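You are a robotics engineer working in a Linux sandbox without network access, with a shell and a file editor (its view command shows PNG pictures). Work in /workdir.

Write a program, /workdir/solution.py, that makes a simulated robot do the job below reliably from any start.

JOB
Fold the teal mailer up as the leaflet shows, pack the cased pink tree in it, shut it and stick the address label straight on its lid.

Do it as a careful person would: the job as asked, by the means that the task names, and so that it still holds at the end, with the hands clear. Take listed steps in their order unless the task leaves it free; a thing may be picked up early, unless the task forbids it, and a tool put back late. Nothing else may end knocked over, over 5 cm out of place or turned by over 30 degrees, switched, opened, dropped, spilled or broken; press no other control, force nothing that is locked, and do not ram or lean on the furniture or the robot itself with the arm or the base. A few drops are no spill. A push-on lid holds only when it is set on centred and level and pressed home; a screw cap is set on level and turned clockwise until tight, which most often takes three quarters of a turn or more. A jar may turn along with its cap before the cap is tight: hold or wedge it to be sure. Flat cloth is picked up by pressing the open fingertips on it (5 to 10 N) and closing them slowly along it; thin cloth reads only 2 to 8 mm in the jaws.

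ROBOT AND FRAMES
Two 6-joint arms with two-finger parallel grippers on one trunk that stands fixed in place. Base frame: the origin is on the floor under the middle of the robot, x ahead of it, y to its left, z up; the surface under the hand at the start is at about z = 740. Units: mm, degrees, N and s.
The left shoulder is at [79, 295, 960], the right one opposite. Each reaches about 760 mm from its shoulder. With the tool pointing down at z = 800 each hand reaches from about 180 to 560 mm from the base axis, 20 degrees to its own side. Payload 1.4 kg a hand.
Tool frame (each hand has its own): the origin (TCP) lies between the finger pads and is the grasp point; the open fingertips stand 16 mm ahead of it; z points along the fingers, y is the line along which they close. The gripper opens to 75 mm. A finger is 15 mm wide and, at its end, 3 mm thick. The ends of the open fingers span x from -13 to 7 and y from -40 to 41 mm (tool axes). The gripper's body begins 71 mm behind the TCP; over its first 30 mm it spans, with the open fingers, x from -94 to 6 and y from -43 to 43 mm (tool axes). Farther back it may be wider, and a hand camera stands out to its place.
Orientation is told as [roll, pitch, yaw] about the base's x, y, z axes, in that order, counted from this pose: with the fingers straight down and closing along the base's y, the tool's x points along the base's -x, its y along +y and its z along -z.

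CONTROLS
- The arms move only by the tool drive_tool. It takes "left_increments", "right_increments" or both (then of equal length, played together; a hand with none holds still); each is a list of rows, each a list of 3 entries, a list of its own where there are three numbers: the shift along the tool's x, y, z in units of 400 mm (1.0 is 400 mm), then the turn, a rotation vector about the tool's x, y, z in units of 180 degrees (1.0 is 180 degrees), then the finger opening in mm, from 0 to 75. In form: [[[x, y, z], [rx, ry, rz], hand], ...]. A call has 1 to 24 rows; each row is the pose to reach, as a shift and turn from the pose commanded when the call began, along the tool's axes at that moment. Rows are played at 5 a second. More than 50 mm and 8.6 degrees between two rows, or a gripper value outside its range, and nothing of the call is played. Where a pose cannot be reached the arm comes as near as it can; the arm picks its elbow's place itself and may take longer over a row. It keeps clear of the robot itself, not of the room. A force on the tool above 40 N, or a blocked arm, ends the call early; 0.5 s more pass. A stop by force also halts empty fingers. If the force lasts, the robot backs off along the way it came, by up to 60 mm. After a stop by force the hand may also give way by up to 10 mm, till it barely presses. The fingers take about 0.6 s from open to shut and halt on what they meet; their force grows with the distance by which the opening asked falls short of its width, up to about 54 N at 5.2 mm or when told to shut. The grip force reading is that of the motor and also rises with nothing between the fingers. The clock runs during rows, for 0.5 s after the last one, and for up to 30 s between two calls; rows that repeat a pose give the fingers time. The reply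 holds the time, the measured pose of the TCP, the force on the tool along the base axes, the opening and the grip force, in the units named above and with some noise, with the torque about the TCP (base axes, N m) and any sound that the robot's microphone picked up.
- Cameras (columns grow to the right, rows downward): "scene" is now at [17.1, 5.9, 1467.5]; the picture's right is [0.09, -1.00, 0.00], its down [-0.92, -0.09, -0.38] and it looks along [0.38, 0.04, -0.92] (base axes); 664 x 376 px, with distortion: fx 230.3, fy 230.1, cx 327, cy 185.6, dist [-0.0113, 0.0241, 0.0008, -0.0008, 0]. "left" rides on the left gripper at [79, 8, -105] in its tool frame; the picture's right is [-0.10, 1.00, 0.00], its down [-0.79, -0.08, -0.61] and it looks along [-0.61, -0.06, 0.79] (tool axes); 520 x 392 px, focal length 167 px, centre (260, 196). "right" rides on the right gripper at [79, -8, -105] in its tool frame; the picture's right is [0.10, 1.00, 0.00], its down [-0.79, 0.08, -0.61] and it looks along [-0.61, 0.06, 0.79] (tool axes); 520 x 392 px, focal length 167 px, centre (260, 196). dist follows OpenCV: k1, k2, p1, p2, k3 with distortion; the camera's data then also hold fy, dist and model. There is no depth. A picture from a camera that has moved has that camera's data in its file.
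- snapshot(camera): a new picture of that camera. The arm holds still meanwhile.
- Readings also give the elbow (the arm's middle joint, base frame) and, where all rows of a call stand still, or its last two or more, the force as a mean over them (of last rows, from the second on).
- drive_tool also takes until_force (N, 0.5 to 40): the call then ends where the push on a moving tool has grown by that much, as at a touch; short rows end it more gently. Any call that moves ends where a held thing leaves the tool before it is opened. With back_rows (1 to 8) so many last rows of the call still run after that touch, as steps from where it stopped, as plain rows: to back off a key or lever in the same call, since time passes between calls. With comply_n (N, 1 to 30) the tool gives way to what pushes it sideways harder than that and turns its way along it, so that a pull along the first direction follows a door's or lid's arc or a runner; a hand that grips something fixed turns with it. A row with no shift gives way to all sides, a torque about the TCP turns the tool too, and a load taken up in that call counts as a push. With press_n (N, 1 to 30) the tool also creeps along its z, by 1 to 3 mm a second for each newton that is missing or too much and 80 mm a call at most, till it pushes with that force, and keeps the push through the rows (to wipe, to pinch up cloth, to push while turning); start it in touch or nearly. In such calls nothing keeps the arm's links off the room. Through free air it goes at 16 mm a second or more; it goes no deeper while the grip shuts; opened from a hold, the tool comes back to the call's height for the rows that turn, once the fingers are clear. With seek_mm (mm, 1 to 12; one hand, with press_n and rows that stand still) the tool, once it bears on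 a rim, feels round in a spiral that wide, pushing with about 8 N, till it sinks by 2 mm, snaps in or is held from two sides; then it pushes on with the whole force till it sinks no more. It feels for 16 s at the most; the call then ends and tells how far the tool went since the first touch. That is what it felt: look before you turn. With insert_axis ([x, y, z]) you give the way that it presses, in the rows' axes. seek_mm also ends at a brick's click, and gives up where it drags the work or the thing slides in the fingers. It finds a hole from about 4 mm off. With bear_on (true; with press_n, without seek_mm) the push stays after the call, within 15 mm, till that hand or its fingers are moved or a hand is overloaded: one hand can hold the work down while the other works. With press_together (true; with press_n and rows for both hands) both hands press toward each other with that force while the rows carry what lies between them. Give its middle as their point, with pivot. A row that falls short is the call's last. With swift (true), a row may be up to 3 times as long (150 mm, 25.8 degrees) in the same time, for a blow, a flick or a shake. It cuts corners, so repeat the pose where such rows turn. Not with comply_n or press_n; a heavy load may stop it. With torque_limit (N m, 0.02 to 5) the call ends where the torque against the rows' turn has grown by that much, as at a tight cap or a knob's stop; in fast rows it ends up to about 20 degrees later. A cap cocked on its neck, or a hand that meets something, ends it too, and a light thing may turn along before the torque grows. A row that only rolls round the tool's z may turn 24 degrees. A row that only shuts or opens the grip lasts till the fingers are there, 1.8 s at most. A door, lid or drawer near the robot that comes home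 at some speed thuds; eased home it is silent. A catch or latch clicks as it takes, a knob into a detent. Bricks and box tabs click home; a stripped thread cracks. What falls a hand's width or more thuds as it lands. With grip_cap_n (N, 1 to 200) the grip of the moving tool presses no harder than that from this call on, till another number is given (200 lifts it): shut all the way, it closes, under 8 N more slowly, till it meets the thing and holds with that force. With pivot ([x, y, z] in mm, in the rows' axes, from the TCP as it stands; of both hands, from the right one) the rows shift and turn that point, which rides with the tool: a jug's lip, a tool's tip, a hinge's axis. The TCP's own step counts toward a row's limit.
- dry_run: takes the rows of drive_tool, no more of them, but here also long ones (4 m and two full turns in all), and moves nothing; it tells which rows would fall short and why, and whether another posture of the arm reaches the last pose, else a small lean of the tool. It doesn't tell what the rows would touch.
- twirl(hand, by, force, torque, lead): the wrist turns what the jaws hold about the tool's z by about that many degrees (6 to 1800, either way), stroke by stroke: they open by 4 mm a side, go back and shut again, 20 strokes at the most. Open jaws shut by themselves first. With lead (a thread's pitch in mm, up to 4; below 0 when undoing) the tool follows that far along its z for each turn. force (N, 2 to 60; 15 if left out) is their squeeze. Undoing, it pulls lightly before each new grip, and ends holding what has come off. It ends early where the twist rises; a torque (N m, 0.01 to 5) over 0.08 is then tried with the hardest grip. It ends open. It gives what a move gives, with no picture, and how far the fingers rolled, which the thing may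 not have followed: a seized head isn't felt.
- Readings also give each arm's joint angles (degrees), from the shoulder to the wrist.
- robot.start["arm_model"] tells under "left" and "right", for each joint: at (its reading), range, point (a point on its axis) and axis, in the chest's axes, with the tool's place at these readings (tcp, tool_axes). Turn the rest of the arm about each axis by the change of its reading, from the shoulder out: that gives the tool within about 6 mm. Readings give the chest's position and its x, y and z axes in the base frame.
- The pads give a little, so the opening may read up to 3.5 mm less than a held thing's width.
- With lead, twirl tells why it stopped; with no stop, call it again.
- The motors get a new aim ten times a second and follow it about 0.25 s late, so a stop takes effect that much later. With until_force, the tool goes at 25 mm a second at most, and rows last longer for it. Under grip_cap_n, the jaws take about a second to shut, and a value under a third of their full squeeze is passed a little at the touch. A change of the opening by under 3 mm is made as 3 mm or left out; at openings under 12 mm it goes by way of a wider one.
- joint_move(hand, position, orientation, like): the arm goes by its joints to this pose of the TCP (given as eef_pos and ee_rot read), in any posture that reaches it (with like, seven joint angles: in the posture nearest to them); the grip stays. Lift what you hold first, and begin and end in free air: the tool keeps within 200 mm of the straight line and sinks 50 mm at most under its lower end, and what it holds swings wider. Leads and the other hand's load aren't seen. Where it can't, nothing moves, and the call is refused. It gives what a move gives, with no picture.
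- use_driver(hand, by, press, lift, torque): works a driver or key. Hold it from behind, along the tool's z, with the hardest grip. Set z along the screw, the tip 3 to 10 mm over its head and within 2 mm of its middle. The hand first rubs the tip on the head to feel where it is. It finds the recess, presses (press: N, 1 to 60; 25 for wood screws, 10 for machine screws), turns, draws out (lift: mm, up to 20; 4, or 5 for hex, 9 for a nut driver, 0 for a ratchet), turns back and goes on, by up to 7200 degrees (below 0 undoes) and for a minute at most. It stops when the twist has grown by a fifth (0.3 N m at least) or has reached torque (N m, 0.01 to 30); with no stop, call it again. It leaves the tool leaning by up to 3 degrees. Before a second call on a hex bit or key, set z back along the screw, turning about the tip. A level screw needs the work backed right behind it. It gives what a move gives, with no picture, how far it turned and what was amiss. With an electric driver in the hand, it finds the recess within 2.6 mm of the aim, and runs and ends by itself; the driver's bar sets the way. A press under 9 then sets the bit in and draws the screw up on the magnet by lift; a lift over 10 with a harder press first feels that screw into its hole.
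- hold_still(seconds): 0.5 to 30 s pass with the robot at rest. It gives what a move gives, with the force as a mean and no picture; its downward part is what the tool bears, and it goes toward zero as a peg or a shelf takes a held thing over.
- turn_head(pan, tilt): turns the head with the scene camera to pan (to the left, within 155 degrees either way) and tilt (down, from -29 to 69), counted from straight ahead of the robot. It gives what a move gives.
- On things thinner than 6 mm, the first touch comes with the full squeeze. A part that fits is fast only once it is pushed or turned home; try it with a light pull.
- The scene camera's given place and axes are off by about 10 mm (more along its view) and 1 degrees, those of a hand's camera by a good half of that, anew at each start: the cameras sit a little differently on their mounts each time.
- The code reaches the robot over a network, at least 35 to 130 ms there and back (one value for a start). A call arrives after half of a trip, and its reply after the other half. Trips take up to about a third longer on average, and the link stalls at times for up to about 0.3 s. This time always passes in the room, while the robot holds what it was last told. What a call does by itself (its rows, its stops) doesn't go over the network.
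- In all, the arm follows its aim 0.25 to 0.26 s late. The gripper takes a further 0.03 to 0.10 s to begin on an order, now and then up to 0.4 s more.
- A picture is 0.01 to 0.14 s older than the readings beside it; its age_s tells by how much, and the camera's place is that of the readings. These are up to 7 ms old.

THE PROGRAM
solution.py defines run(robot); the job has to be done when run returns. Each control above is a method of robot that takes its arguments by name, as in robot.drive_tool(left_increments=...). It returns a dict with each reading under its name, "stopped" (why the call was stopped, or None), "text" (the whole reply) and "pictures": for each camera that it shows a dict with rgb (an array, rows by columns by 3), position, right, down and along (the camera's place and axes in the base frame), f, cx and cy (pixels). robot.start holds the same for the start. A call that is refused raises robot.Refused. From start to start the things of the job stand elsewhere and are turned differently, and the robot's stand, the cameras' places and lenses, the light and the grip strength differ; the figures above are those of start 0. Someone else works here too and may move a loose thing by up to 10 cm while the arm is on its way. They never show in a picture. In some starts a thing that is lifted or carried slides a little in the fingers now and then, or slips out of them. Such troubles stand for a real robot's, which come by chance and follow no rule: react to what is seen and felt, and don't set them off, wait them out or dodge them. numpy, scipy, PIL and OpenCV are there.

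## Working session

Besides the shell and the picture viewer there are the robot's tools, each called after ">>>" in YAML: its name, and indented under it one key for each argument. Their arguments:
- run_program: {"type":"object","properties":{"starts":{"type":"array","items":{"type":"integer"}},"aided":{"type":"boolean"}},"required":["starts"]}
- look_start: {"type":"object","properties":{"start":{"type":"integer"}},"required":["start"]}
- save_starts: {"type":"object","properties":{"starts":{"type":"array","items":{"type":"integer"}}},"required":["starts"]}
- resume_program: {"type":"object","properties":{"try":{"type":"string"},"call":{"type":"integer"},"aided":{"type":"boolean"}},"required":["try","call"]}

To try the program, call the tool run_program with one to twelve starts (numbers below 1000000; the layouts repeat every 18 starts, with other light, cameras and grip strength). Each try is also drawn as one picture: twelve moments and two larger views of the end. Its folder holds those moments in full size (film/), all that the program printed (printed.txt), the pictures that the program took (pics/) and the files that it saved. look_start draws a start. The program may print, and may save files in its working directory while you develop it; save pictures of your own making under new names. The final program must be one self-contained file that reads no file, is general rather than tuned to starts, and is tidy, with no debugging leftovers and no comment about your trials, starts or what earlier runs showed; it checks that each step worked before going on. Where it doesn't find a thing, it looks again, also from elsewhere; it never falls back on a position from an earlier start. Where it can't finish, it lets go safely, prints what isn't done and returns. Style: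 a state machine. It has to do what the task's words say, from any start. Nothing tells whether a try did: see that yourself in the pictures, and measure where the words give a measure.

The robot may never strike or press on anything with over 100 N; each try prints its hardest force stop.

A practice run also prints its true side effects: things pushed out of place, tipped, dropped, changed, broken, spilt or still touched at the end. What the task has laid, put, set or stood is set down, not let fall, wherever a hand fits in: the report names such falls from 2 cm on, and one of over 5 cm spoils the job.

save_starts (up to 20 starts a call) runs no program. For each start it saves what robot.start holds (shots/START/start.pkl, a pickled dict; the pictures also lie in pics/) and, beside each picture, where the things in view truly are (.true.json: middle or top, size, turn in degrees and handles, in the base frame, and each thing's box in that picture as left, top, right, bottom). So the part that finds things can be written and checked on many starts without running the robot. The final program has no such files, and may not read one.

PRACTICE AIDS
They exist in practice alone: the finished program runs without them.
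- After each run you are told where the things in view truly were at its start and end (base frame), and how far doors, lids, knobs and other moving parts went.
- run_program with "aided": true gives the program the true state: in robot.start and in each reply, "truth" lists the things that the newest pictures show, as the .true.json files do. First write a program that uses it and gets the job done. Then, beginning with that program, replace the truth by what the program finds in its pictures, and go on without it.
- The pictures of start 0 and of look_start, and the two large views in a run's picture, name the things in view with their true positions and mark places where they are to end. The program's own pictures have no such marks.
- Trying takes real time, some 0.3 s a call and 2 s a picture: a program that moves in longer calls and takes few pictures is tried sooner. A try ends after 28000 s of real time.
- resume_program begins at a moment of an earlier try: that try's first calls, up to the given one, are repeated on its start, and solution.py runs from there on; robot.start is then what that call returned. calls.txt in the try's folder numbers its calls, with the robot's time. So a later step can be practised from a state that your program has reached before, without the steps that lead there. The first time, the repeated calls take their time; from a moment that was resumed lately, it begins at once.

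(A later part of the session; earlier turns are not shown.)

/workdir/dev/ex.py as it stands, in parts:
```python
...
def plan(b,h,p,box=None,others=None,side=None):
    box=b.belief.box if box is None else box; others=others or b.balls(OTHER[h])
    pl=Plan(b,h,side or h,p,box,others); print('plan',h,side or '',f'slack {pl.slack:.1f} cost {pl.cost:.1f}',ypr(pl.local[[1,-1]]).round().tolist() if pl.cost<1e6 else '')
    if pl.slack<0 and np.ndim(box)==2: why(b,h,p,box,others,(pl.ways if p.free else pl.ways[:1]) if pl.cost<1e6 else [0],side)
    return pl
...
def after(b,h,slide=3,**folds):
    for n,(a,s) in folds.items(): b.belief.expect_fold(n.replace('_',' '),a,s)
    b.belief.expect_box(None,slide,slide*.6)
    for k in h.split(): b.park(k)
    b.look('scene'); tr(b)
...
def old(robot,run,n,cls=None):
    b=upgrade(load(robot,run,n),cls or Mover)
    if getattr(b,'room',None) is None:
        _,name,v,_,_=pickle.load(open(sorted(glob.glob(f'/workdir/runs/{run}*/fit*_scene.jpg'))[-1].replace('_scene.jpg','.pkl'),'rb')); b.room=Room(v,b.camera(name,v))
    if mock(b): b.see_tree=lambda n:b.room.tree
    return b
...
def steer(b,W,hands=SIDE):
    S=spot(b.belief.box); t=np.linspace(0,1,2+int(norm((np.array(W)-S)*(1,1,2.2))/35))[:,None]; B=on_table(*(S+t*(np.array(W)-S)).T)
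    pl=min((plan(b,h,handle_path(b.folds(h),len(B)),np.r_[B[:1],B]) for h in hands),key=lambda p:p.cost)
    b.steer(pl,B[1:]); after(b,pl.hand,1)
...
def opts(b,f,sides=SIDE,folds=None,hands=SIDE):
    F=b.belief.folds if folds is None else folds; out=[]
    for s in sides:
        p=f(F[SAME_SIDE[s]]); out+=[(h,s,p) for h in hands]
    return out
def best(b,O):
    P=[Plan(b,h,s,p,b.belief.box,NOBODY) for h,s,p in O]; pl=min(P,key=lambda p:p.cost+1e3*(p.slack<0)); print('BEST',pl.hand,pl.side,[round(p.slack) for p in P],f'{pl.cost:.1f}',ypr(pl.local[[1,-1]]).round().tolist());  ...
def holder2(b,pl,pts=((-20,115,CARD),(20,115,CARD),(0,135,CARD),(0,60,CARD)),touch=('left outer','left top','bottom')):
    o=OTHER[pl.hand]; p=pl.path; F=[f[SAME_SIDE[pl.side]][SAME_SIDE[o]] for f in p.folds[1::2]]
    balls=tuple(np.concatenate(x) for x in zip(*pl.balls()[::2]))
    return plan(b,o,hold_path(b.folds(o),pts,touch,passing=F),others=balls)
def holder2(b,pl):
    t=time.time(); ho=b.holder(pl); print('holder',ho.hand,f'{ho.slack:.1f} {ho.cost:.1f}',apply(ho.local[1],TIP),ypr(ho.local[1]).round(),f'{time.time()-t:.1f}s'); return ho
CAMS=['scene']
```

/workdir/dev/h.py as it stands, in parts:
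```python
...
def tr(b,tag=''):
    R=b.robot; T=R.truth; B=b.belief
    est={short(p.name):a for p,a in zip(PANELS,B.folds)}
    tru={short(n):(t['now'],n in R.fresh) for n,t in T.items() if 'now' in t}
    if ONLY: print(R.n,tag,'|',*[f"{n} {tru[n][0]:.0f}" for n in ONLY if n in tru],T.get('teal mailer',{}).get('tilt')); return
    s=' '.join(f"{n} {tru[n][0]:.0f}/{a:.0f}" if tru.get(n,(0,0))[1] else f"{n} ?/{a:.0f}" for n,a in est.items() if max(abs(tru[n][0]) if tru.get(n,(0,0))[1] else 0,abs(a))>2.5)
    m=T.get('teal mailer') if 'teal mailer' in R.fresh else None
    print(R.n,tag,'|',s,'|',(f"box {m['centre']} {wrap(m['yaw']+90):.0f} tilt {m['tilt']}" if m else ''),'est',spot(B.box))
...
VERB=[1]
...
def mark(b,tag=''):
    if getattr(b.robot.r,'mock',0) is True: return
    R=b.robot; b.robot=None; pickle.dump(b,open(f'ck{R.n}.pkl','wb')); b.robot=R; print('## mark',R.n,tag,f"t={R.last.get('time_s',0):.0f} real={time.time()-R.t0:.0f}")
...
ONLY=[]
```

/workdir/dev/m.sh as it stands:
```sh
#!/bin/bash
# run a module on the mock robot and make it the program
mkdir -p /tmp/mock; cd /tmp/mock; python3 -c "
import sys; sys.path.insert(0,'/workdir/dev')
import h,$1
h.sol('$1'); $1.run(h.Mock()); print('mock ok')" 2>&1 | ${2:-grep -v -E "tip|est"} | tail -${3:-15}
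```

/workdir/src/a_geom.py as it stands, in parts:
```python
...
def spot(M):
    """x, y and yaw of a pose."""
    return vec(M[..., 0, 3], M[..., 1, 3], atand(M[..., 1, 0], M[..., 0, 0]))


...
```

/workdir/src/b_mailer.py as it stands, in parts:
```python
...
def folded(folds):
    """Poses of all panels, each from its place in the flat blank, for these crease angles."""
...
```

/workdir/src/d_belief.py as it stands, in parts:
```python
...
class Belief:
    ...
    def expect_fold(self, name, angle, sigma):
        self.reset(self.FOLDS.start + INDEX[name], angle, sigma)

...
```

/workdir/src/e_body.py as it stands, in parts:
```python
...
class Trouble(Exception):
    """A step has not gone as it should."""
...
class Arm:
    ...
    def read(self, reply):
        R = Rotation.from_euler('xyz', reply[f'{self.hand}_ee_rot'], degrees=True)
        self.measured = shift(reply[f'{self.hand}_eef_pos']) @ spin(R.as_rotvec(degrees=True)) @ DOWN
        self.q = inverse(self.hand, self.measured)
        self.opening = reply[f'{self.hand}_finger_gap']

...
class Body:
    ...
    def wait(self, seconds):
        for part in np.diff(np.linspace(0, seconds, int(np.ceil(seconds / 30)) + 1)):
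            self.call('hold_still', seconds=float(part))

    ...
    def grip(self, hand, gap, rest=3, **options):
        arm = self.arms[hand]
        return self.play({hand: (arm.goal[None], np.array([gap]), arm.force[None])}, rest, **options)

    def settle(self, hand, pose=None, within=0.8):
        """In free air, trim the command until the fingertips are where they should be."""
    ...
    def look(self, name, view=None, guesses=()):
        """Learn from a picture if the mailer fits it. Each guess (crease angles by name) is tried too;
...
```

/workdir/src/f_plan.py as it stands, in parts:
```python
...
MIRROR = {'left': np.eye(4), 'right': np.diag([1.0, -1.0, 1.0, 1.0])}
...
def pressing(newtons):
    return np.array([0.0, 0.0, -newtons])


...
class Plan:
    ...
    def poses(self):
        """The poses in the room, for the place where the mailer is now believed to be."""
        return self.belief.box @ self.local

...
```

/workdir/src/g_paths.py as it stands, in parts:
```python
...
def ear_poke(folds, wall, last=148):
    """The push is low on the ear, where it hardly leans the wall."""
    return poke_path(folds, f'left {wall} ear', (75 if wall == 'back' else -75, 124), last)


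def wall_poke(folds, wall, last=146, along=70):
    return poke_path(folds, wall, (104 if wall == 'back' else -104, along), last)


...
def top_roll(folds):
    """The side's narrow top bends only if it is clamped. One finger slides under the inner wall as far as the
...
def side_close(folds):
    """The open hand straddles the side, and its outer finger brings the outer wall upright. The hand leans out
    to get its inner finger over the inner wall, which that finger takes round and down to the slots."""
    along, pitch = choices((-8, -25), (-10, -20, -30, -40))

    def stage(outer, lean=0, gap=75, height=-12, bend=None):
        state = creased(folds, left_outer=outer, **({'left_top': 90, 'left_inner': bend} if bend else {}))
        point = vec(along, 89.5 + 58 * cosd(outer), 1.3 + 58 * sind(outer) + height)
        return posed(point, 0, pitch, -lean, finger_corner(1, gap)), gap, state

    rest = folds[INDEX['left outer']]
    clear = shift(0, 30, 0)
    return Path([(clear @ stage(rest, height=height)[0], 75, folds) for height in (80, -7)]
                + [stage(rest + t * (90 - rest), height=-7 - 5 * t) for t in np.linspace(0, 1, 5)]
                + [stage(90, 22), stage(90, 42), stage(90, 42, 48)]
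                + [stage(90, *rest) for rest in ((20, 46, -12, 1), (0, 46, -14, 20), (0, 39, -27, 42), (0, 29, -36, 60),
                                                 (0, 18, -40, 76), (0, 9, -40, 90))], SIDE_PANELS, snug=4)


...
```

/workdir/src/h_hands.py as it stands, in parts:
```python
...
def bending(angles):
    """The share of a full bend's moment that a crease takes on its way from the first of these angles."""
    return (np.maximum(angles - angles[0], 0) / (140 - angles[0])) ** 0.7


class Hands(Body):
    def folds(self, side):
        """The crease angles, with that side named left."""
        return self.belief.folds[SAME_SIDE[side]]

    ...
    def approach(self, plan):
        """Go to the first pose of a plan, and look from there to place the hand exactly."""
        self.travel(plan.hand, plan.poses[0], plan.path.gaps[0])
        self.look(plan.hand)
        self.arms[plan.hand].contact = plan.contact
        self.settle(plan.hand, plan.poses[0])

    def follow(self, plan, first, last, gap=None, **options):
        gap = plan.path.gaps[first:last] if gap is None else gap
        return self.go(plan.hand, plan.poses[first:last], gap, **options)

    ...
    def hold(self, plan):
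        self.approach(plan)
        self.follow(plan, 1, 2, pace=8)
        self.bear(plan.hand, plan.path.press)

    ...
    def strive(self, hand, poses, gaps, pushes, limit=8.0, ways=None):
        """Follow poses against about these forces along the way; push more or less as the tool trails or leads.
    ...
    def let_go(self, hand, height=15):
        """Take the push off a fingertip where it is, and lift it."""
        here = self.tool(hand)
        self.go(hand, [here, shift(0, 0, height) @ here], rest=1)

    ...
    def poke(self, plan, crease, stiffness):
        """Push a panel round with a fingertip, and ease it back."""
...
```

```bash
cd /workdir; cat >> src/h_hands.py <<'E'

    def tangents(self, plan, crease):
        """For each stage, the way in which the end of a wall moves as it rises."""
        i = INDEX[crease]
        normals = np.array([folded(folds)[i, :3, 2] for folds in plan.path.folds])
        return normals @ (self.belief.box @ MIRROR[plan.side])[:3, :3].T

    def roll_top(self, plan):
        hand, ways = plan.hand, self.tangents(plan, 'left outer')
        self.approach(plan)
        self.settle(hand, plan.poses[1])
        self.look(hand)
        self.follow(plan, 2, 5, pace=8, rest=1)
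        self.follow(plan, 5, 6, gap=0, rest=3, grip_cap_n=200)
        if not 1 < self.arms[hand].opening < 9:
            raise Trouble('the fingers have missed the side')
        self.follow(plan, 6, 10, gap=0, force=pressing(3), pace=10, turn=4)
        self.wait(10)
        self.follow(plan, 10, 12, gap=0, pace=10, turn=4)
        self.strive(hand, plan.poses[12:15], 0, 1.5, 4, ways[12:15])
        self.follow(plan, 15, 16, gap=0, pace=10, turn=4)
        self.grip(hand, plan.path.gaps[-1])
        self.follow(plan, -1, None)

    def close_side(self, plan):
        hand, gaps, ways = plan.hand, plan.path.gaps, self.tangents(plan, 'left outer')
        inward, down, extra = ways[6], pressing(1), 0.0
        self.approach(plan)
        self.follow(plan, 1, 3, pace=10)
        self.strive(hand, plan.poses[3:7], 75, 1.8, 4, ways[3:7])
        self.follow(plan, 7, 10, force=1.5 * inward, pace=8, turn=4, rest=2, grip_cap_n=25)
        for i, push in zip(range(10, len(gaps)), (1, 2, 2, 1.5, 1, 1)):
            for attempt in range(4):
                gap = gaps[i - 1] if attempt == 0 and i > 11 else gaps[i]
                self.follow(plan, i, i + 1, gap, force=0.8 * inward + (push + extra) * down, pace=8, turn=4, rest=2)
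                lag, missing = self.lag(hand, down)
                extra = np.clip(extra + 0.8 * missing, -push, 8)
                if lag < 3 and gap == gaps[i]:
                    break
        self.grip(hand, 0, rest=8)
        self.lag(hand, down)
E
sed -i 's/(0, 9, -40, 90))\], SIDE_PANELS, snug=4)/(0, 9, -40, 90))], SIDE_PANELS, snug=4,\n                contact=finger_corner(1, 75))/' src/g_paths.py
cat > dev/x11.py <<'E'
from ex import *
def run(robot):
    b=old(robot,'051',353); VERB[0]=0; B=b.belief; ONLY[:]='front back lid Lfear Lbear Rfear Rbear'.split()
    print(spot(B.box),B.folds)
    for w in ('front','back'):
        pl=best(b,[o for y in (70,30) for o in opts(b,lambda f:wall_poke(f,w,146,y))]); ho=holder2(b,pl)
        b.hold(ho); VERB[0]=2; b.poke(pl,w,3); VERB[0]=0; b.let_go(ho.hand)
        after(b,'left right',2,**{w:(86,6)}); mark(b,w)
E
dev/m.sh x11 "grep -v est" 20
```

```text
[379.1  58.    0. ] [ 0.5 76.6 79.3  0.4  0.3 -0.2  0.1 -0.1 -1.7 23.2 -0.   0.3  0.1 -0.3 -0.5 17.6  0.5]
BEST right left [1, 3, 2, 2, 1, 3, 3, 3] 1.3 [[105.0, -20.0, -40.0], [105.0, -20.0, -40.0]]
holder left 4.0 0.5 [  2.9 130.5   7.3] [-60. -40. -10.] 6.3s
383  | None
BEST right right [0, -99, -99, 3, -99, -99, -99, -99] 2.0 [[-30.0, 40.0, 50.0], [-15.0, 20.0, 50.0]]
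holder left 4.1 0.7 [  4.7 132.1   7.3] [-45. -40. -30.] 5.5s
408  | None
mock ok
```

>>> resume_program:
  try: "051_start8"
  call: 353
  aided: true

```text
start 8: the program ran to its end; ended at 730 s after 74 calls; force stops 0; side effects: none; picture: runs/061_start8/film.png
truly, at the start (base frame, mm): teal mailer middle [401.0, 14.0, 741.0], turned -96.0 degrees; cased pink tree middle [578.0, 191.0, 760.0], turned 142.0 degrees; teal mailer inside top [405.0, 14.0, 743.0], turned -96.0 degrees; address label middle [566.0, -280.0, 815.0], turned -73.0 degrees; orange carnelian tree middle [371.0, 485.0, 772.0], turned -90.0 degrees; yellow citrine tree middle [406.0, 425.0, 772.0], turned -90.0 degrees; purple amethyst tree middle [451.0, 485.0, 772.0], turned -90.0 degrees; blue sodalite tree middle [486.0, 425.0, 772.0], turned -90.0 degrees; stepped side middle [483.0, 551.0, 850.0], turned -90.0 degrees; stepped side middle [483.0, 599.0, 850.0], turned -90.0 degrees; slotted block middle [484.0, 575.0, 750.0], turned -90.0 degrees; green aventurine tree middle [536.0, 485.0, 772.0], turned -90.0 degrees; new roller middle [531.0, -750.0, 766.0], turned -90.0 degrees; roller cradle middle [531.0, -745.0, 752.0], turned -90.0 degrees; red garnet tree middle [571.0, 425.0, 772.0], turned -90.0 degrees; teal mailer left inner wall middle [421.0, 195.0, 741.0], turned to 0.0 degrees (shut 90.0, open 0.0)
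truly, at the end (base frame, mm): teal mailer middle [378.0, 65.0, 742.0], turned -90.0 degrees; cased pink tree middle [641.0, 347.0, 760.0], turned 179.0 degrees; teal mailer inside top [382.0, 65.0, 743.0], turned -90.0 degrees; address label middle [566.0, -280.0, 815.0], turned -73.0 degrees; orange carnelian tree middle [371.0, 485.0, 772.0], turned -90.0 degrees; yellow citrine tree middle [406.0, 425.0, 772.0], turned -90.0 degrees; purple amethyst tree middle [451.0, 485.0, 772.0], turned -90.0 degrees; blue sodalite tree middle [486.0, 425.0, 772.0], turned -90.0 degrees; stepped side middle [483.0, 551.0, 850.0], turned -90.0 degrees; teal mailer left inner wall middle [378.0, 245.0, 753.0], turned to 21.4 degrees (shut 90.0, open 0.0); stepped side middle [483.0, 599.0, 850.0], turned -90.0 degrees; green aventurine tree middle [536.0, 485.0, 772.0], turned -90.0 degrees; teal mailer left lid wing middle [456.0, 163.0, 857.0], turned to 0.5 degrees (shut 90.0, open 0.0); slotted block middle [484.0, 575.0, 750.0], turned -90.0 degrees; teal mailer left front ear middle [316.0, 176.0, 769.0], turned to -0.9 degrees (shut 90.0, open 0.0); teal mailer left wall top middle [378.0, 215.0, 742.0], turned to 1.1 degrees (shut 90.0, open 0.0)
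truly, parts that move: teal mailer left inner wall turns from 90 (shut) to 0 (open) degrees: 0 at the start, 0 to 21.5 on the way, 21.4 at the end; teal mailer right front ear turns from 90 (shut) to 0 (open) degrees: -1.4 at the start, -1.4 to -0.9 on the way, -0.9 at the end; teal mailer right inner wall turns from 90 (shut) to 0 (open) degrees: 18.2 at the start, 18.2 to 18.2 on the way, 18.2 at the end; teal mailer right wall top turns from 90 (shut) to 0 (open) degrees: 0.1 at the start, 0.1 to 0.3 on the way, 0.3 at the end; teal mailer front wall turns from 90 (shut) to 0 (open) degrees: 79.9 at the start, 75.5 to 142.4 on the way, 84.7 at the end; teal mailer left front ear turns from 90 (shut) to 0 (open) degrees: -1.4 at the start, -12.7 to -0.9 on the way, -0.9 at the end; teal mailer left outer wall turns from 90 (shut) to 0 (open) degrees: -0.2 at the start, -1.7 to 0 on the way, -0 at the end; teal mailer back wall turns from 90 (shut) to 0 (open) degrees: 66.1 at the start, 64.6 to 138.6 on the way, 80.3 at the end
.0, -40.0], [105.0, -20.0, -40.0]]
holder left 4.0 0.5 [  2.9 130.5   7.3] [-60. -40. -10.] 4.9s
   fit 366 right 0.81 109
366  | front 76 back 74 lid 0 Lfear -1 Lbear 4 Rfear -1 0
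370 lag 2.2 push 0.0 gap 0.0 tip [-76.8  34.1  42.6] | front 76 back 74 lid 0 Lfear -1 Lbear 4 Rfear -1 Rbear -1 0
372 lag 0.1 push 1.5 gap 0.0 tip [-61.6  33.2  45.7] | front 94 back 74 lid 0 Lfear -1 Lbear 4 Rfear -1 Rbear -1 0
374 lag -1.1 push 2.3 gap 0.0 tip [-46.9  33.   45.3] | front 112 back 74 lid 0 Lfear -1 Lbear 4 Rfear -1 Rbear -1 0
376 lag -0.8 push 2.7 gap 0.0 tip [-34.8  33.6  38.7] | front 128 back 74 lid 0 Lfear -1 Lbear 4 Rfear -1 Rbear -1 0
378 lag 4.8 push 3.0 gap 0.0 tip [-28.7  33.5  33.3] | front 138 back 74 lid 0 Lfear -5 Lbear 4 Rfear -1 Rbear -1 0
380 lag 3.3 push 4.6 gap 0.0 tip [-27.5  33.6  32.4] | front 140 back 74 lid 0 Lfear -7 Lbear 4 Rfear -1 Rbear -1 0
382 lag 2.1 push 5.6 gap 0.0 tip [-26.6  33.6  31.5] | front 141 back 74 lid 0 Lfear -10 Lbear 4 Rfear -1 Rbear -1 0
384 lag 1.5 push 6.3 gap 0.0 tip [-26.1  33.4  31.2] | front 142 back 74 lid 0 Lfear -12 Lbear 4 Rfear -1 Rbear -1 0
391  | front 85 back 74 lid 0 Lfear -1 Lbear 4 Rfear -1 Rbear -1 0
## mark 391 front t=668 real=115
BEST right right [0, -99, -99, 2, -99, -99, -99, -99] 2.3 [[-30.0, 40.0, 50.0], [-15.0, 20.0, 50.0]]
holder left 4.0 0.8 [  4.7 132.1   7.3] [-45. -40. -30.] 5.0s
   fit 400 right 0.86 204
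400  | front 85 back 74 lid 0 Lfear -1 Lbear 4 Rfear -1 Rbear -1 0
406 lag -0.3 push 0.0 gap 0.0 tip [ 76.6 -70.3  39.8] | front 85 back 76 lid 0 Lfear -1 Lbear 4 Rfear -1 Rbear -1 0
408 lag -2.1 push 1.1 gap 0.0 tip [ 61.5 -70.1  40.5] | front 85 back 96 lid 0 Lfear -1 Lbear 4 Rfear -1 Rbear -1 0
410 lag -1.3 push 1.5 gap 0.0 tip [ 50.1 -70.3  40.1] | front 85 back 113 lid 0 Lfear -1 Lbear 4 Rfear -1 Rbear -1 0
412 lag -0.6 push 2.0 gap 0.0 tip [ 39.6 -70.2  34.7] | front 85 back 129 lid 0 Lfear -1 Lbear 1 Rfear -1 Rbear -1 0
414 lag 6.7 push 2.5 gap 0.0 tip [ 35.3 -69.1  30.9] | front 85 back 136 lid 0 Lfear -1 Lbear -2 Rfear -1 Rbear -2 0
416 lag 5.8 push 3.3 gap 0.0 tip [ 34.5 -69.   30.5] | front 85 back 137 lid 0 Lfear -1 Lbear -3 Rfear -1 Rbear -3 0
418 lag 4.9 push 4.0 gap 0.0 tip [ 33.6 -69.   30.2] | front 85 back 138 lid 0 Lfear -1 Lbear -4 Rfear -1 Rbear -4 0
420 lag 4.2 push 4.6 gap 0.0 tip [ 32.7 -68.9  30. ] | front 85 back 138 lid 0 Lfear -1 Lbear -4 Rfear -1 Rbear -5 0
427  | front 85 back 80 lid 0 Lfear -1 Lbear 0 Rfear -1 Rbear -1 0
## mark 427 back t=730 real=194
```

```bash
cd /workdir; cat > dev/x11.py <<'E'
from ex import *
def run(robot):
    b=old(robot,'061',427); VERB[0]=0; B=b.belief; ONLY[:]='front back lid Lfear Lbear Rfear Rbear'.split()
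    print(spot(B.box),B.folds)
    for w in ('back','front'):
        pl=best(b,[o for y in (70,30) for o in opts(b,lambda f:wall_poke(f,w,144,y))]); ho=holder2(b,pl); h=pl.hand
        b.hold(ho); ang=pl.path.folds[:,INDEX[w]]; T=b.tangents(pl,w)
        b.approach(pl); b.follow(pl,1,None,force=3*bending(ang[1:])[:,None]*T[1:],pace=10,turn=4,rest=1); VERB[0]=2; b.lag(h,T[-1])
        for f in (6,9,12):
            b.follow(pl,-1,None,force=f*T[-1],rest=3); b.lag(h,T[-1])
        b.wait(20); b.lag(h,T[-1])
        b.go(h,pl.poses[::-1],pace=10); b.lag(h,T[-1])
        VERB[0]=0; b.let_go(ho.hand)
        after(b,'left right',2,**{w:(86,6)}); mark(b,w)
E
dev/m.sh x11 "grep -v est" 20
```

```text
[377.3  57.   -0.4] [-1.2 73.8 81.8 -1.1  0.7 -1.3  1.5  0.4 -0.6 21.9  0.2  1.1 -1.  -1.7  0.9 20.8  1.2]
BEST right right [1, -99, -99, 3, -3, -99, -99, -2] 1.9 [[-30.0, 40.0, 50.0], [-15.0, 20.0, 50.0]]
holder left 3.7 0.8 [  4.7 132.1   7.3] [-45. -40. -30.] 4.8s
450  | None
BEST right left [2, 3, 2, 2, 2, 3, 2, 3] 1.4 [[105.0, -20.0, -40.0], [105.0, -20.0, -40.0]]
holder left 3.7 0.6 [  2.9 130.5   7.3] [-60. -40. -10.] 4.8s
474  | None
mock ok
```

>>> resume_program:
  try: "061_start8"
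  call: 427
  aided: true

```text
start 8: the program crashed; ended at 853 s after 49 calls; force stops 1, the hardest at 40 N; side effects: post box right dust is still touched; post box left dust is still touched; picture: runs/062_start8/film.png
truly, at the start (base frame, mm): teal mailer middle [401.0, 14.0, 741.0], turned -96.0 degrees; cased pink tree middle [578.0, 191.0, 760.0], turned 142.0 degrees; teal mailer inside top [405.0, 14.0, 743.0], turned -96.0 degrees; address label middle [566.0, -280.0, 815.0], turned -73.0 degrees; orange carnelian tree middle [371.0, 485.0, 772.0], turned -90.0 degrees; yellow citrine tree middle [406.0, 425.0, 772.0], turned -90.0 degrees; purple amethyst tree middle [451.0, 485.0, 772.0], turned -90.0 degrees; blue sodalite tree middle [486.0, 425.0, 772.0], turned -90.0 degrees; stepped side middle [483.0, 551.0, 850.0], turned -90.0 degrees; stepped side middle [483.0, 599.0, 850.0], turned -90.0 degrees; slotted block middle [484.0, 575.0, 750.0], turned -90.0 degrees; green aventurine tree middle [536.0, 485.0, 772.0], turned -90.0 degrees; new roller middle [531.0, -750.0, 766.0], turned -90.0 degrees; roller cradle middle [531.0, -745.0, 752.0], turned -90.0 degrees; red garnet tree middle [571.0, 425.0, 772.0], turned -90.0 degrees; teal mailer left inner wall middle [421.0, 195.0, 741.0], turned to 0.0 degrees (shut 90.0, open 0.0)
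truly, at the end (base frame, mm): teal mailer middle [331.0, 132.0, 741.0], turned -138.0 degrees; cased pink tree middle [641.0, 347.0, 760.0], turned 179.0 degrees; teal mailer inside top [333.0, 129.0, 743.0], turned -138.0 degrees; address label middle [566.0, -280.0, 815.0], turned -73.0 degrees; teal mailer left outer wall middle [418.0, 210.0, 742.0], turned to 0.5 degrees (shut 90.0, open 0.0); teal mailer left wall top middle [442.0, 232.0, 742.0], turned to 0.4 degrees (shut 90.0, open 0.0); teal mailer right lid wing middle [287.0, 35.0, 833.0], turned to 21.0 degrees (shut 90.0, open 0.0); teal mailer left inner wall middle [465.0, 252.0, 753.0], turned to 21.3 degrees (shut 90.0, open 0.0); teal mailer left front ear middle [372.0, 253.0, 769.0], turned to -0.9 degrees (shut 90.0, open 0.0); teal mailer right back ear middle [296.0, 4.0, 766.0], turned to -0.4 degrees (shut 90.0, open 0.0); teal mailer left back ear middle [461.0, 153.0, 766.0], turned to 1.7 degrees (shut 90.0, open 0.0); teal mailer lid middle [364.0, 95.0, 837.0], turned to 68.2 degrees (shut 90.0, open 0.0); teal mailer left lid wing middle [440.0, 156.0, 842.0], turned to -19.6 degrees (shut 90.0, open 0.0); teal mailer back wall middle [379.0, 78.0, 767.0], turned to 61.4 degrees (shut 90.0, open 0.0); teal mailer right outer wall middle [243.0, 54.0, 742.0], turned to 0.7 degrees (shut 90.0, open 0.0); teal mailer right wall top middle [219.0, 32.0, 742.0], turned to -0.8 degrees (shut 90.0, open 0.0)
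truly, parts that move: teal mailer left inner wall turns from 90 (shut) to 0 (open) degrees: 0 at the start, 0 to 21.4 on the way, 21.3 at the end; teal mailer left lid wing turns from 90 (shut) to 0 (open) degrees: 0.6 at the start, -34.2 to 0.6 on the way, -19.6 at the end; teal mailer left front ear turns from 90 (shut) to 0 (open) degrees: -1.3 at the start, -12.7 to -0.9 on the way, -0.9 at the end; teal mailer left wall top turns from 90 (shut) to 0 (open) degrees: 1.1 at the start, 0.4 to 7.7 on the way, 0.4 at the end; teal mailer left outer wall turns from 90 (shut) to 0 (open) degrees: 0 at the start, -10 to 0.5 on the way, 0.5 at the end; teal mailer left back ear turns from 90 (shut) to 0 (open) degrees: 3.6 at the start, -5.9 to 3.6 on the way, 1.7 at the end; teal mailer front wall turns from 90 (shut) to 0 (open) degrees: 76.1 at the start, 76.1 to 142.4 on the way, 84.3 at the end; teal mailer back wall turns from 90 (shut) to 0 (open) degrees: 74.5 at the start, 44.1 to 138.6 on the way, 61.4 at the end
 138 lid 0 Lfear -1 Lbear -5 Rfear -1 Rbear -5 0
451 lag -38.9 push 12.0 gap 0.0 tip [ -1.1 -80.8   3.4] | front 85 back 87 lid 0 Lfear -1 Lbear 0 Rfear -1 Rbear -1 0
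453 lag -40.7 push 12.0 gap 0.0 tip [ -4.2 -80.7   3.4] | front 85 back 87 lid 0 Lfear -1 Lbear 0 Rfear -1 Rbear -1 0
455 lag -4.4 push 0.0 gap 0.0 tip [ 85.3 -70.8  38. ] | front 84 back 80 lid 0 Lfear -1 Lbear 0 Rfear -1 Rbear -1 0
   fit 459 scene 0.18 65
459  | front 84 back 80 lid 0 Lfear -1 Lbear 0 Rfear -1 Rbear -1 0
## mark 459 back t=805 real=98
BEST right right [3, 3, 3, 3, 3, 3, 3, 3] 1.1 [[120.0, -10.0, -30.0], [120.0, -10.0, -30.0]]
holder left 3.3 0.7 [ 21.1 109.7   7.3] [-75. -40.  10.] 4.8s
   fit 461 left 0.19 31
   fit 470 right 0.07 13
  STOP 476 stopped in row 8 (right hand): the force on the tool passed its limit at 40 N (the readings are from after the stop); the commanded pose is now the measured one
Traceback (most recent call last):
  File "/workdir/dev/x11.py", line 8, in run
    b.approach(pl); b.follow(pl,1,None,force=3*bending(ang[1:])[:,None]*T[1:],pace=10,turn=4,rest=1); VERB[0]=2; b.lag(h,T[-1])
                    ~~~~~~~~^^^^^^^^^^^^^^^^^^^^^^^^^^^^^^^^^^^^^^^^^^^^^^^^^^^^^^^^^^^^^^^^^^^^^^^^
  File "/workdir/src/h_hands.py", line 39, in follow
    return self.go(plan.hand, plan.poses[first:last], gap, **options)
           ~~~~~~~^^^^^^^^^^^^^^^^^^^^^^^^^^^^^^^^^^^^^^^^^^^^^^^^^^^
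  File "/workdir/src/e_body.py", line 178, in go
    return self.move({hand: Stroke(poses, gap, force, at)}, **options)
           ~~~~~~~~~^^^^^^^^^^^^^^^^^^^^^^^^^^^^^^^^^^^^^^^^^^^^^^^^^^
  File "/workdir/src/e_body.py", line 175, in move
    return self.play({hand: [np.concatenate(p) for p in zip(*parts[hand])] for hand in parts}, rest, **options)
           ~~~~~~~~~^^^^^^^^^^^^^^^^^^^^^^^^^^^^^^^^^^^^^^^^^^^^^^^^^^^^^^^^^^^^^^^^^^^^^^^^^^^^^^^^^^^^^^^^^^^
  File "/workdir/dev/ex.py", line 59, in play
    r=_play(s,tracks,*a,**k)
  File "/workdir/src/e_body.py", line 150, in play
    raise (Slip if 'left the tool' in reason else Trouble)(f'a move ended early: {reason}')
e_body.Trouble: a move ended early: stopped in row 8 (right hand): the force on the tool passed its limit at 40 N (the readings are from after the stop); the commanded pose is now the measured one
```

```bash
cd /workdir; head -14 runs/062_start8/printed.txt | cut -c1-170; cat dev/mont.py; ls runs/062_start8/pics | head -30
```

```text
[377.3  57.   -0.4] [-1.2 73.8 81.8 -1.1  0.7 -1.3  1.5  0.4 -0.6 21.9  0.2  1.1 -1.  -1.7  0.9 20.8  1.2]
BEST right right [1, -99, -99, 3, -3, -99, -99, -2] 1.9 [[-30.0, 40.0, 50.0], [-15.0, 20.0, 50.0]]
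holder left 3.7 0.8 [  4.7 132.1   7.3] [-45. -40. -30.] 5.0s
445 lag 4.3 push 3.1 gap 0.0 tip [ 37.3 -69.4  28.9] | front 85 back 136 lid 0 Lfear -1 Lbear -2 Rfear -1 Rbear -2 0
447 lag 2.4 push 6.0 gap 0.0 tip [ 34.4 -69.1  28.7] | front 85 back 138 lid 0 Lfear -1 Lbear -5 Rfear -1 Rbear -5 0
449 lag -16.8 push 9.0 gap 0.0 tip [ 16.8 -73.2  17.7] | front 85 back 138 lid 0 Lfear -1 Lbear -5 Rfear -1 Rbear -5 0
451 lag -38.9 push 12.0 gap 0.0 tip [ -1.1 -80.8   3.4] | front 85 back 87 lid 0 Lfear -1 Lbear 0 Rfear -1 Rbear -1 0
453 lag -40.7 push 12.0 gap 0.0 tip [ -4.2 -80.7   3.4] | front 85 back 87 lid 0 Lfear -1 Lbear 0 Rfear -1 Rbear -1 0
455 lag -4.4 push 0.0 gap 0.0 tip [ 85.3 -70.8  38. ] | front 84 back 80 lid 0 Lfear -1 Lbear 0 Rfear -1 Rbear -1 0
   fit 459 scene 0.18 65
459  | front 84 back 80 lid 0 Lfear -1 Lbear 0 Rfear -1 Rbear -1 0
## mark 459 back t=805 real=98
BEST right right [3, 3, 3, 3, 3, 3, 3, 3] 1.1 [[120.0, -10.0, -30.0], [120.0, -10.0, -30.0]]
holder left 3.3 0.7 [ 21.1 109.7   7.3] [-75. -40.  10.] 4.8s
import sys,cv2,numpy as np,glob,os
# usage: mont.py out cols scale files...
def mont(out,cols,sc,files):
    ims=[]
    for f in files:
        im=cv2.imread(f) if isinstance(f,str) else f
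        im=cv2.resize(im,None,fx=sc,fy=sc,interpolation=cv2.INTER_CUBIC if sc>1 else cv2.INTER_AREA)
        if isinstance(f,str): cv2.putText(im,os.path.basename(f)[:-4],(3,14),0,0.5,(0,255,255),1)
        ims.append(im)
    H=max(i.shape[0] for i in ims);W=max(i.shape[1] for i in ims)
    rows=(len(ims)+cols-1)//cols
    o=np.zeros((rows*H,cols*W,3),np.uint8)
    for k,i in enumerate(ims): o[k//cols*H:k//cols*H+i.shape[0],k%cols*W:k%cols*W+i.shape[1]]=i
    cv2.imwrite(out,o)
if __name__=='__main__': mont(sys.argv[1],int(sys.argv[2]),float(sys.argv[3]),sys.argv[4:])
482_scene.json
482_scene.png
484_left.json
484_left.png
493_right.json
493_right.png
500_scene.json
500_scene.png
502_scene.json
502_scene.png
504_scene.json
504_scene.png
506_scene.json
506_scene.png
508_scene.json
508_scene.png
510_scene.json
510_scene.png
514_scene.json
514_scene.png
516_left.json
516_left.png
525_right.json
525_right.png
```

```bash
cd /workdir; python3 - <<'E'
s=open('src/h_hands.py').read()
s=s.replace('''        self.look(plan.hand)
        self.arms[plan.hand].contact = plan.contact
''','''        if not self.look(plan.hand).good and not self.look('scene').good:
            raise Trouble('the mailer is not as it should be')
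        self.arms[plan.hand].contact = plan.contact
''')
open('src/h_hands.py','w').write(s)
E
cat > dev/x11.py <<'E'
from ex import *
def run(robot):
    b=old(robot,'061',427); VERB[0]=0; B=b.belief; ONLY[:]='front back Lfear Lbear Rfear Rbear'.split()
    B.expect_fold('front',85,1)
    for s,w in (('left','back'),('left','front'),('right','front'),('right','back')):
        pl=best(b,opts(b,lambda f:ear_poke(f,w),[s])); ho=holder2(b,pl)
        b.hold(ho); VERB[0]=2; b.poke(pl,f'left {w} ear',1.6); VERB[0]=0; b.let_go(ho.hand)
        after(b,'left right',2,**{f'{s}_{w}_ear':(85,6)}); mark(b,w)
E
dev/m.sh x11 "grep -v est" 20
```

```text
BEST left left [2, -99] 1.7 [[30.0, 30.0, -30.0], [30.0, -20.0, -50.0]]
holder right 5.3 0.3 [   1.1 -129.7    7.3] [ 75. -40. -10.] 7.7s
456  | None
BEST left left [2, -99] 2.4 [[105.0, 30.0, -20.0], [75.0, 30.0, -10.0]]
holder right 5.3 0.3 [   1.1 -129.7    7.3] [ 75. -40. -10.] 7.3s
485  | None
BEST right right [3, 1] 2.4 [[-75.0, 20.0, 40.0], [-45.0, 20.0, 40.0]]
holder left 3.7 0.5 [  2.9 130.5   7.3] [-60. -40. -10.] 7.5s
514  | None
BEST right right [-99, 1] 2.1 [[15.0, 0.0, 50.0], [-30.0, -0.0, 60.0]]
holder left 3.7 0.5 [  2.9 130.5   7.3] [-60. -40. -10.] 7.7s
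543  | None
mock ok
```

>>> resume_program:
  try: "061_start8"
  call: 427
  aided: true

```text
start 8: the program crashed; ended at 851 s after 79 calls; force stops 0; side effects: none; picture: runs/063_start8/film.png
truly, at the start (base frame, mm): teal mailer middle [401.0, 14.0, 741.0], turned -96.0 degrees; cased pink tree middle [578.0, 191.0, 760.0], turned 142.0 degrees; teal mailer inside top [405.0, 14.0, 743.0], turned -96.0 degrees; address label middle [566.0, -280.0, 815.0], turned -73.0 degrees; orange carnelian tree middle [371.0, 485.0, 772.0], turned -90.0 degrees; yellow citrine tree middle [406.0, 425.0, 772.0], turned -90.0 degrees; purple amethyst tree middle [451.0, 485.0, 772.0], turned -90.0 degrees; blue sodalite tree middle [486.0, 425.0, 772.0], turned -90.0 degrees; stepped side middle [483.0, 551.0, 850.0], turned -90.0 degrees; stepped side middle [483.0, 599.0, 850.0], turned -90.0 degrees; slotted block middle [484.0, 575.0, 750.0], turned -90.0 degrees; green aventurine tree middle [536.0, 485.0, 772.0], turned -90.0 degrees; new roller middle [531.0, -750.0, 766.0], turned -90.0 degrees; roller cradle middle [531.0, -745.0, 752.0], turned -90.0 degrees; red garnet tree middle [571.0, 425.0, 772.0], turned -90.0 degrees; teal mailer left inner wall middle [421.0, 195.0, 741.0], turned to 0.0 degrees (shut 90.0, open 0.0)
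truly, at the end (base frame, mm): teal mailer middle [379.0, 67.0, 742.0], turned -90.0 degrees; cased pink tree middle [641.0, 347.0, 760.0], turned 179.0 degrees; teal mailer inside top [383.0, 67.0, 743.0], turned -90.0 degrees; address label middle [566.0, -280.0, 815.0], turned -73.0 degrees; orange carnelian tree middle [371.0, 485.0, 772.0], turned -90.0 degrees; yellow citrine tree middle [406.0, 425.0, 772.0], turned -90.0 degrees; purple amethyst tree middle [451.0, 485.0, 772.0], turned -90.0 degrees; blue sodalite tree middle [486.0, 425.0, 772.0], turned -90.0 degrees; stepped side middle [483.0, 551.0, 850.0], turned -90.0 degrees; teal mailer left inner wall middle [379.0, 246.0, 753.0], turned to 21.4 degrees (shut 90.0, open 0.0); stepped side middle [483.0, 599.0, 850.0], turned -90.0 degrees; green aventurine tree middle [536.0, 485.0, 772.0], turned -90.0 degrees; teal mailer left lid wing middle [467.0, 165.0, 855.0], turned to 0.5 degrees (shut 90.0, open 0.0); slotted block middle [484.0, 575.0, 750.0], turned -90.0 degrees; teal mailer left wall top middle [379.0, 217.0, 742.0], turned to 1.0 degrees (shut 90.0, open 0.0); red garnet tree middle [571.0, 425.0, 772.0], turned -90.0 degrees
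truly, parts that move: teal mailer left inner wall turns from 90 (shut) to 0 (open) degrees: 0 at the start, 0 to 21.4 on the way, 21.4 at the end; teal mailer left lid wing turns from 90 (shut) to 0 (open) degrees: 0.5 at the start, 0.5 to 0.5 on the way, 0.5 at the end; teal mailer left front ear turns from 90 (shut) to 0 (open) degrees: -0.9 at the start, -0.9 to 152.5 on the way, 89.3 at the end; teal mailer left wall top turns from 90 (shut) to 0 (open) degrees: 1.1 at the start, 1 to 1.1 on the way, 1 at the end; teal mailer right wall top turns from 90 (shut) to 0 (open) degrees: 0.3 at the start, 0.3 to 0.4 on the way, 0.4 at the end; teal mailer right outer wall turns from 90 (shut) to 0 (open) degrees: 0.1 at the start, -0 to 0.8 on the way, -0 at the end; teal mailer right inner wall turns from 90 (shut) to 0 (open) degrees: 18.2 at the start, 18.2 to 18.2 on the way, 18.2 at the end; teal mailer right front ear turns from 90 (shut) to 0 (open) degrees: -0.9 at the start, -0.9 to -0.9 on the way, -0.9 at the end
2 gap 0.0 tip [31.7 64.1 21.7] | front 85 back 77 Lfear -1 Lbear 126 Rfear -1 Rbear -1 0
458 lag -2.1 push 1.2 gap 0.0 tip [30.6 46.7 16.1] | front 85 back 75 Lfear -1 Lbear 141 Rfear -1 Rbear -1 0
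465  | front 85 back 75 Lfear -1 Lbear 83 Rfear -1 Rbear -1 0
## mark 465 back t=788 real=69
BEST left left [2, -99] 2.3 [[105.0, 30.0, -20.0], [75.0, 30.0, -10.0]]
holder right 4.0 0.5 [  21.1 -109.7    7.3] [ 75. -40. -10.] 7.5s
   fit 476 left 0.90 161
476  | front 85 back 75 Lfear -1 Lbear 83 Rfear -1 Rbear -1 0
483 lag 1.5 push 0.0 gap 0.0 tip [-66.1 127.9  12.9] | front 85 back 75 Lfear -1 Lbear 83 Rfear -1 Rbear -1 0
485 lag 2.6 push 0.5 gap 0.0 tip [-55.  129.6  12.7] | front 85 back 75 Lfear 12 Lbear 83 Rfear -1 Rbear -1 0
487 lag 2.5 push 1.0 gap 0.0 tip [-41.5 125.1  14.9] | front 85 back 75 Lfear 32 Lbear 83 Rfear -1 Rbear -1 0
489 lag -0.0 push 1.5 gap 0.0 tip [-29.5 115.9  18.1] | front 85 back 75 Lfear 54 Lbear 83 Rfear -1 Rbear -1 1
491 lag -2.5 push 1.6 gap 0.0 tip [-17.2 104.5  21. ] | front 84 back 75 Lfear 74 Lbear 83 Rfear -1 Rbear -1 0
493 lag -0.6 push 1.4 gap 0.0 tip [-17.3  90.5  18.6] | front 84 back 75 Lfear 94 Lbear 83 Rfear -1 Rbear -1 0
495 lag -0.7 push 1.4 gap 0.0 tip [-20.5  77.1  17.5] | front 82 back 75 Lfear 112 Lbear 83 Rfear -1 Rbear -1 0
497 lag 0.3 push 1.4 gap 0.0 tip [-26.4  66.8  16.8] | front 80 back 75 Lfear 129 Lbear 83 Rfear -1 Rbear -1 0
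499 lag -2.9 push 1.6 gap 0.0 tip [-38.4  56.6  15.2] | front 78 back 75 Lfear 152 Lbear 83 Rfear -1 Rbear -1 0
506  | front 78 back 75 Lfear 89 Lbear 83 Rfear -1 Rbear -1 0
## mark 506 front t=851 real=146
BEST left right [3, 0] 2.4 [[-105.0, 10.0, 30.0], [-90.0, 10.0, -10.0]]
Traceback (most recent call last):
  File "/workdir/dev/x11.py", line 6, in run
    pl=best(b,opts(b,lambda f:ear_poke(f,w),[s])); ho=holder2(b,pl)
                                                      ~~~~~~~^^^^^^
  File "/workdir/dev/ex.py", line 103, in holder2
    t=time.time(); ho=b.holder(pl); print('holder',ho.hand,f'{ho.slack:.1f} {ho.cost:.1f}',apply(ho.local[1],TIP),ypr(ho.local[1]).round(),f'{time.time()-t:.1f}s'); return ho
                                                                                                 ^^^^^^^^
AttributeError: 'Plan' object has no attribute 'local'
```

```bash
cd /workdir; grep -v -E "holder|BEST|fit" runs/063_start8/printed.txt | cut -c1-140 | awk '/lag/{n++; if(n%3) next} {print}'
```

```text
438  | front 85 back 80 Lfear -1 Lbear 0 Rfear -1 Rbear -1 0
446 lag 0.7 push 1.0 gap 0.0 tip [ 44.3 120.7  16.5] | front 85 back 80 Lfear -1 Lbear 38 Rfear -1 Rbear -1 0
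452 lag -0.3 push 1.4 gap 0.0 tip [26.8 88.2 21.8] | front 85 back 80 Lfear -1 Lbear 92 Rfear -1 Rbear -1 0
458 lag -2.1 push 1.2 gap 0.0 tip [30.6 46.7 16.1] | front 85 back 75 Lfear -1 Lbear 141 Rfear -1 Rbear -1 0
465  | front 85 back 75 Lfear -1 Lbear 83 Rfear -1 Rbear -1 0
## mark 465 back t=788 real=69
476  | front 85 back 75 Lfear -1 Lbear 83 Rfear -1 Rbear -1 0
487 lag 2.5 push 1.0 gap 0.0 tip [-41.5 125.1  14.9] | front 85 back 75 Lfear 32 Lbear 83 Rfear -1 Rbear -1 0
493 lag -0.6 push 1.4 gap 0.0 tip [-17.3  90.5  18.6] | front 84 back 75 Lfear 94 Lbear 83 Rfear -1 Rbear -1 0
499 lag -2.9 push 1.6 gap 0.0 tip [-38.4  56.6  15.2] | front 78 back 75 Lfear 152 Lbear 83 Rfear -1 Rbear -1 0
506  | front 78 back 75 Lfear 89 Lbear 83 Rfear -1 Rbear -1 0
## mark 506 front t=851 real=146
Traceback (most recent call last):
  File "/workdir/dev/x11.py", line 6, in run
AttributeError: 'Plan' object has no attribute 'local'
```

```bash
cd /workdir; cat > dev/x11.py <<'E'
from ex import *
def run(robot):
    b=old(robot,'063',506); VERB[0]=0; B=b.belief; ONLY[:]='front back Lfear Lbear Louter Ltop Linner'.split(); h='left'
    B.expect_fold('front',78,1)
    steer(b,(380,10,0)); mark(b,'steered'); CAMS[:]=['scene']
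    pl=plan(b,h,top_roll(b.folds(h))); ho=holder2(b,pl); b.hold(ho); VERB[0]=2
    b.roll_top(pl); VERB[0]=0
    B.expect_fold('left outer',28,8); B.expect_fold('left top',60,5); B.expect_fold('left inner',12,5); b.look(h); b.look('scene'); tr(b); print(B.folds); mark(b,'rolled')
    for w in ('front','back'):
        pl=plan(b,h,wall_poke(b.folds(h),w,96)); b.approach(pl); VERB[0]=2
        b.strive(h,pl.poses[1:],0,2*bending(pl.path.folds[1:,INDEX[w]]),3); b.wait(2); b.go(h,pl.poses[0]); b.lag(h,pressing(1)); VERB[0]=0; B.expect_fold(w,83,3)
    mark(b,'nudged')
    pl=plan(b,h,side_close(b.folds(h))); VERB[0]=2; CAMS[:]=['scene','right']
    b.close_side(pl)
    mark(b,'end')
E
dev/m.sh x11 "grep -v est" 20
```

```text
plan left  slack 33.6 cost 0.0 [[-90.0, -10.0, 12.0], [-90.0, -10.0, 12.0]]
plan right  slack 33.6 cost 0.0 [[90.0, -10.0, -12.0], [90.0, -10.0, -12.0]]
523  | None
plan left  slack 2.6 cost 0.7 [[0.0, -20.0, -58.0], [-0.0, -20.0, 12.0]]
holder right 4.1 0.5 [   4.7 -132.1    7.3] [ 45. -40.  30.] 7.5s
559  | None
[-2.9 78.  75.9 -0.   0.7 85.  84.4 28.  60.  12.   1.9 -0.1 -1.5 -0.   3.3 15.9  0.3]
plan left  slack 2.3 cost 1.7 [[-120.0, 10.0, 20.0], [-120.0, 10.0, 20.0]]
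plan left  slack 2.6 cost 2.7 [[30.0, 40.0, -50.0], [30.0, 40.0, -50.0]]
plan left  slack 2.7 cost 0.3 [[-0.0, -20.0, 0.0], [-0.0, -20.0, 0.0]]
mock ok
```

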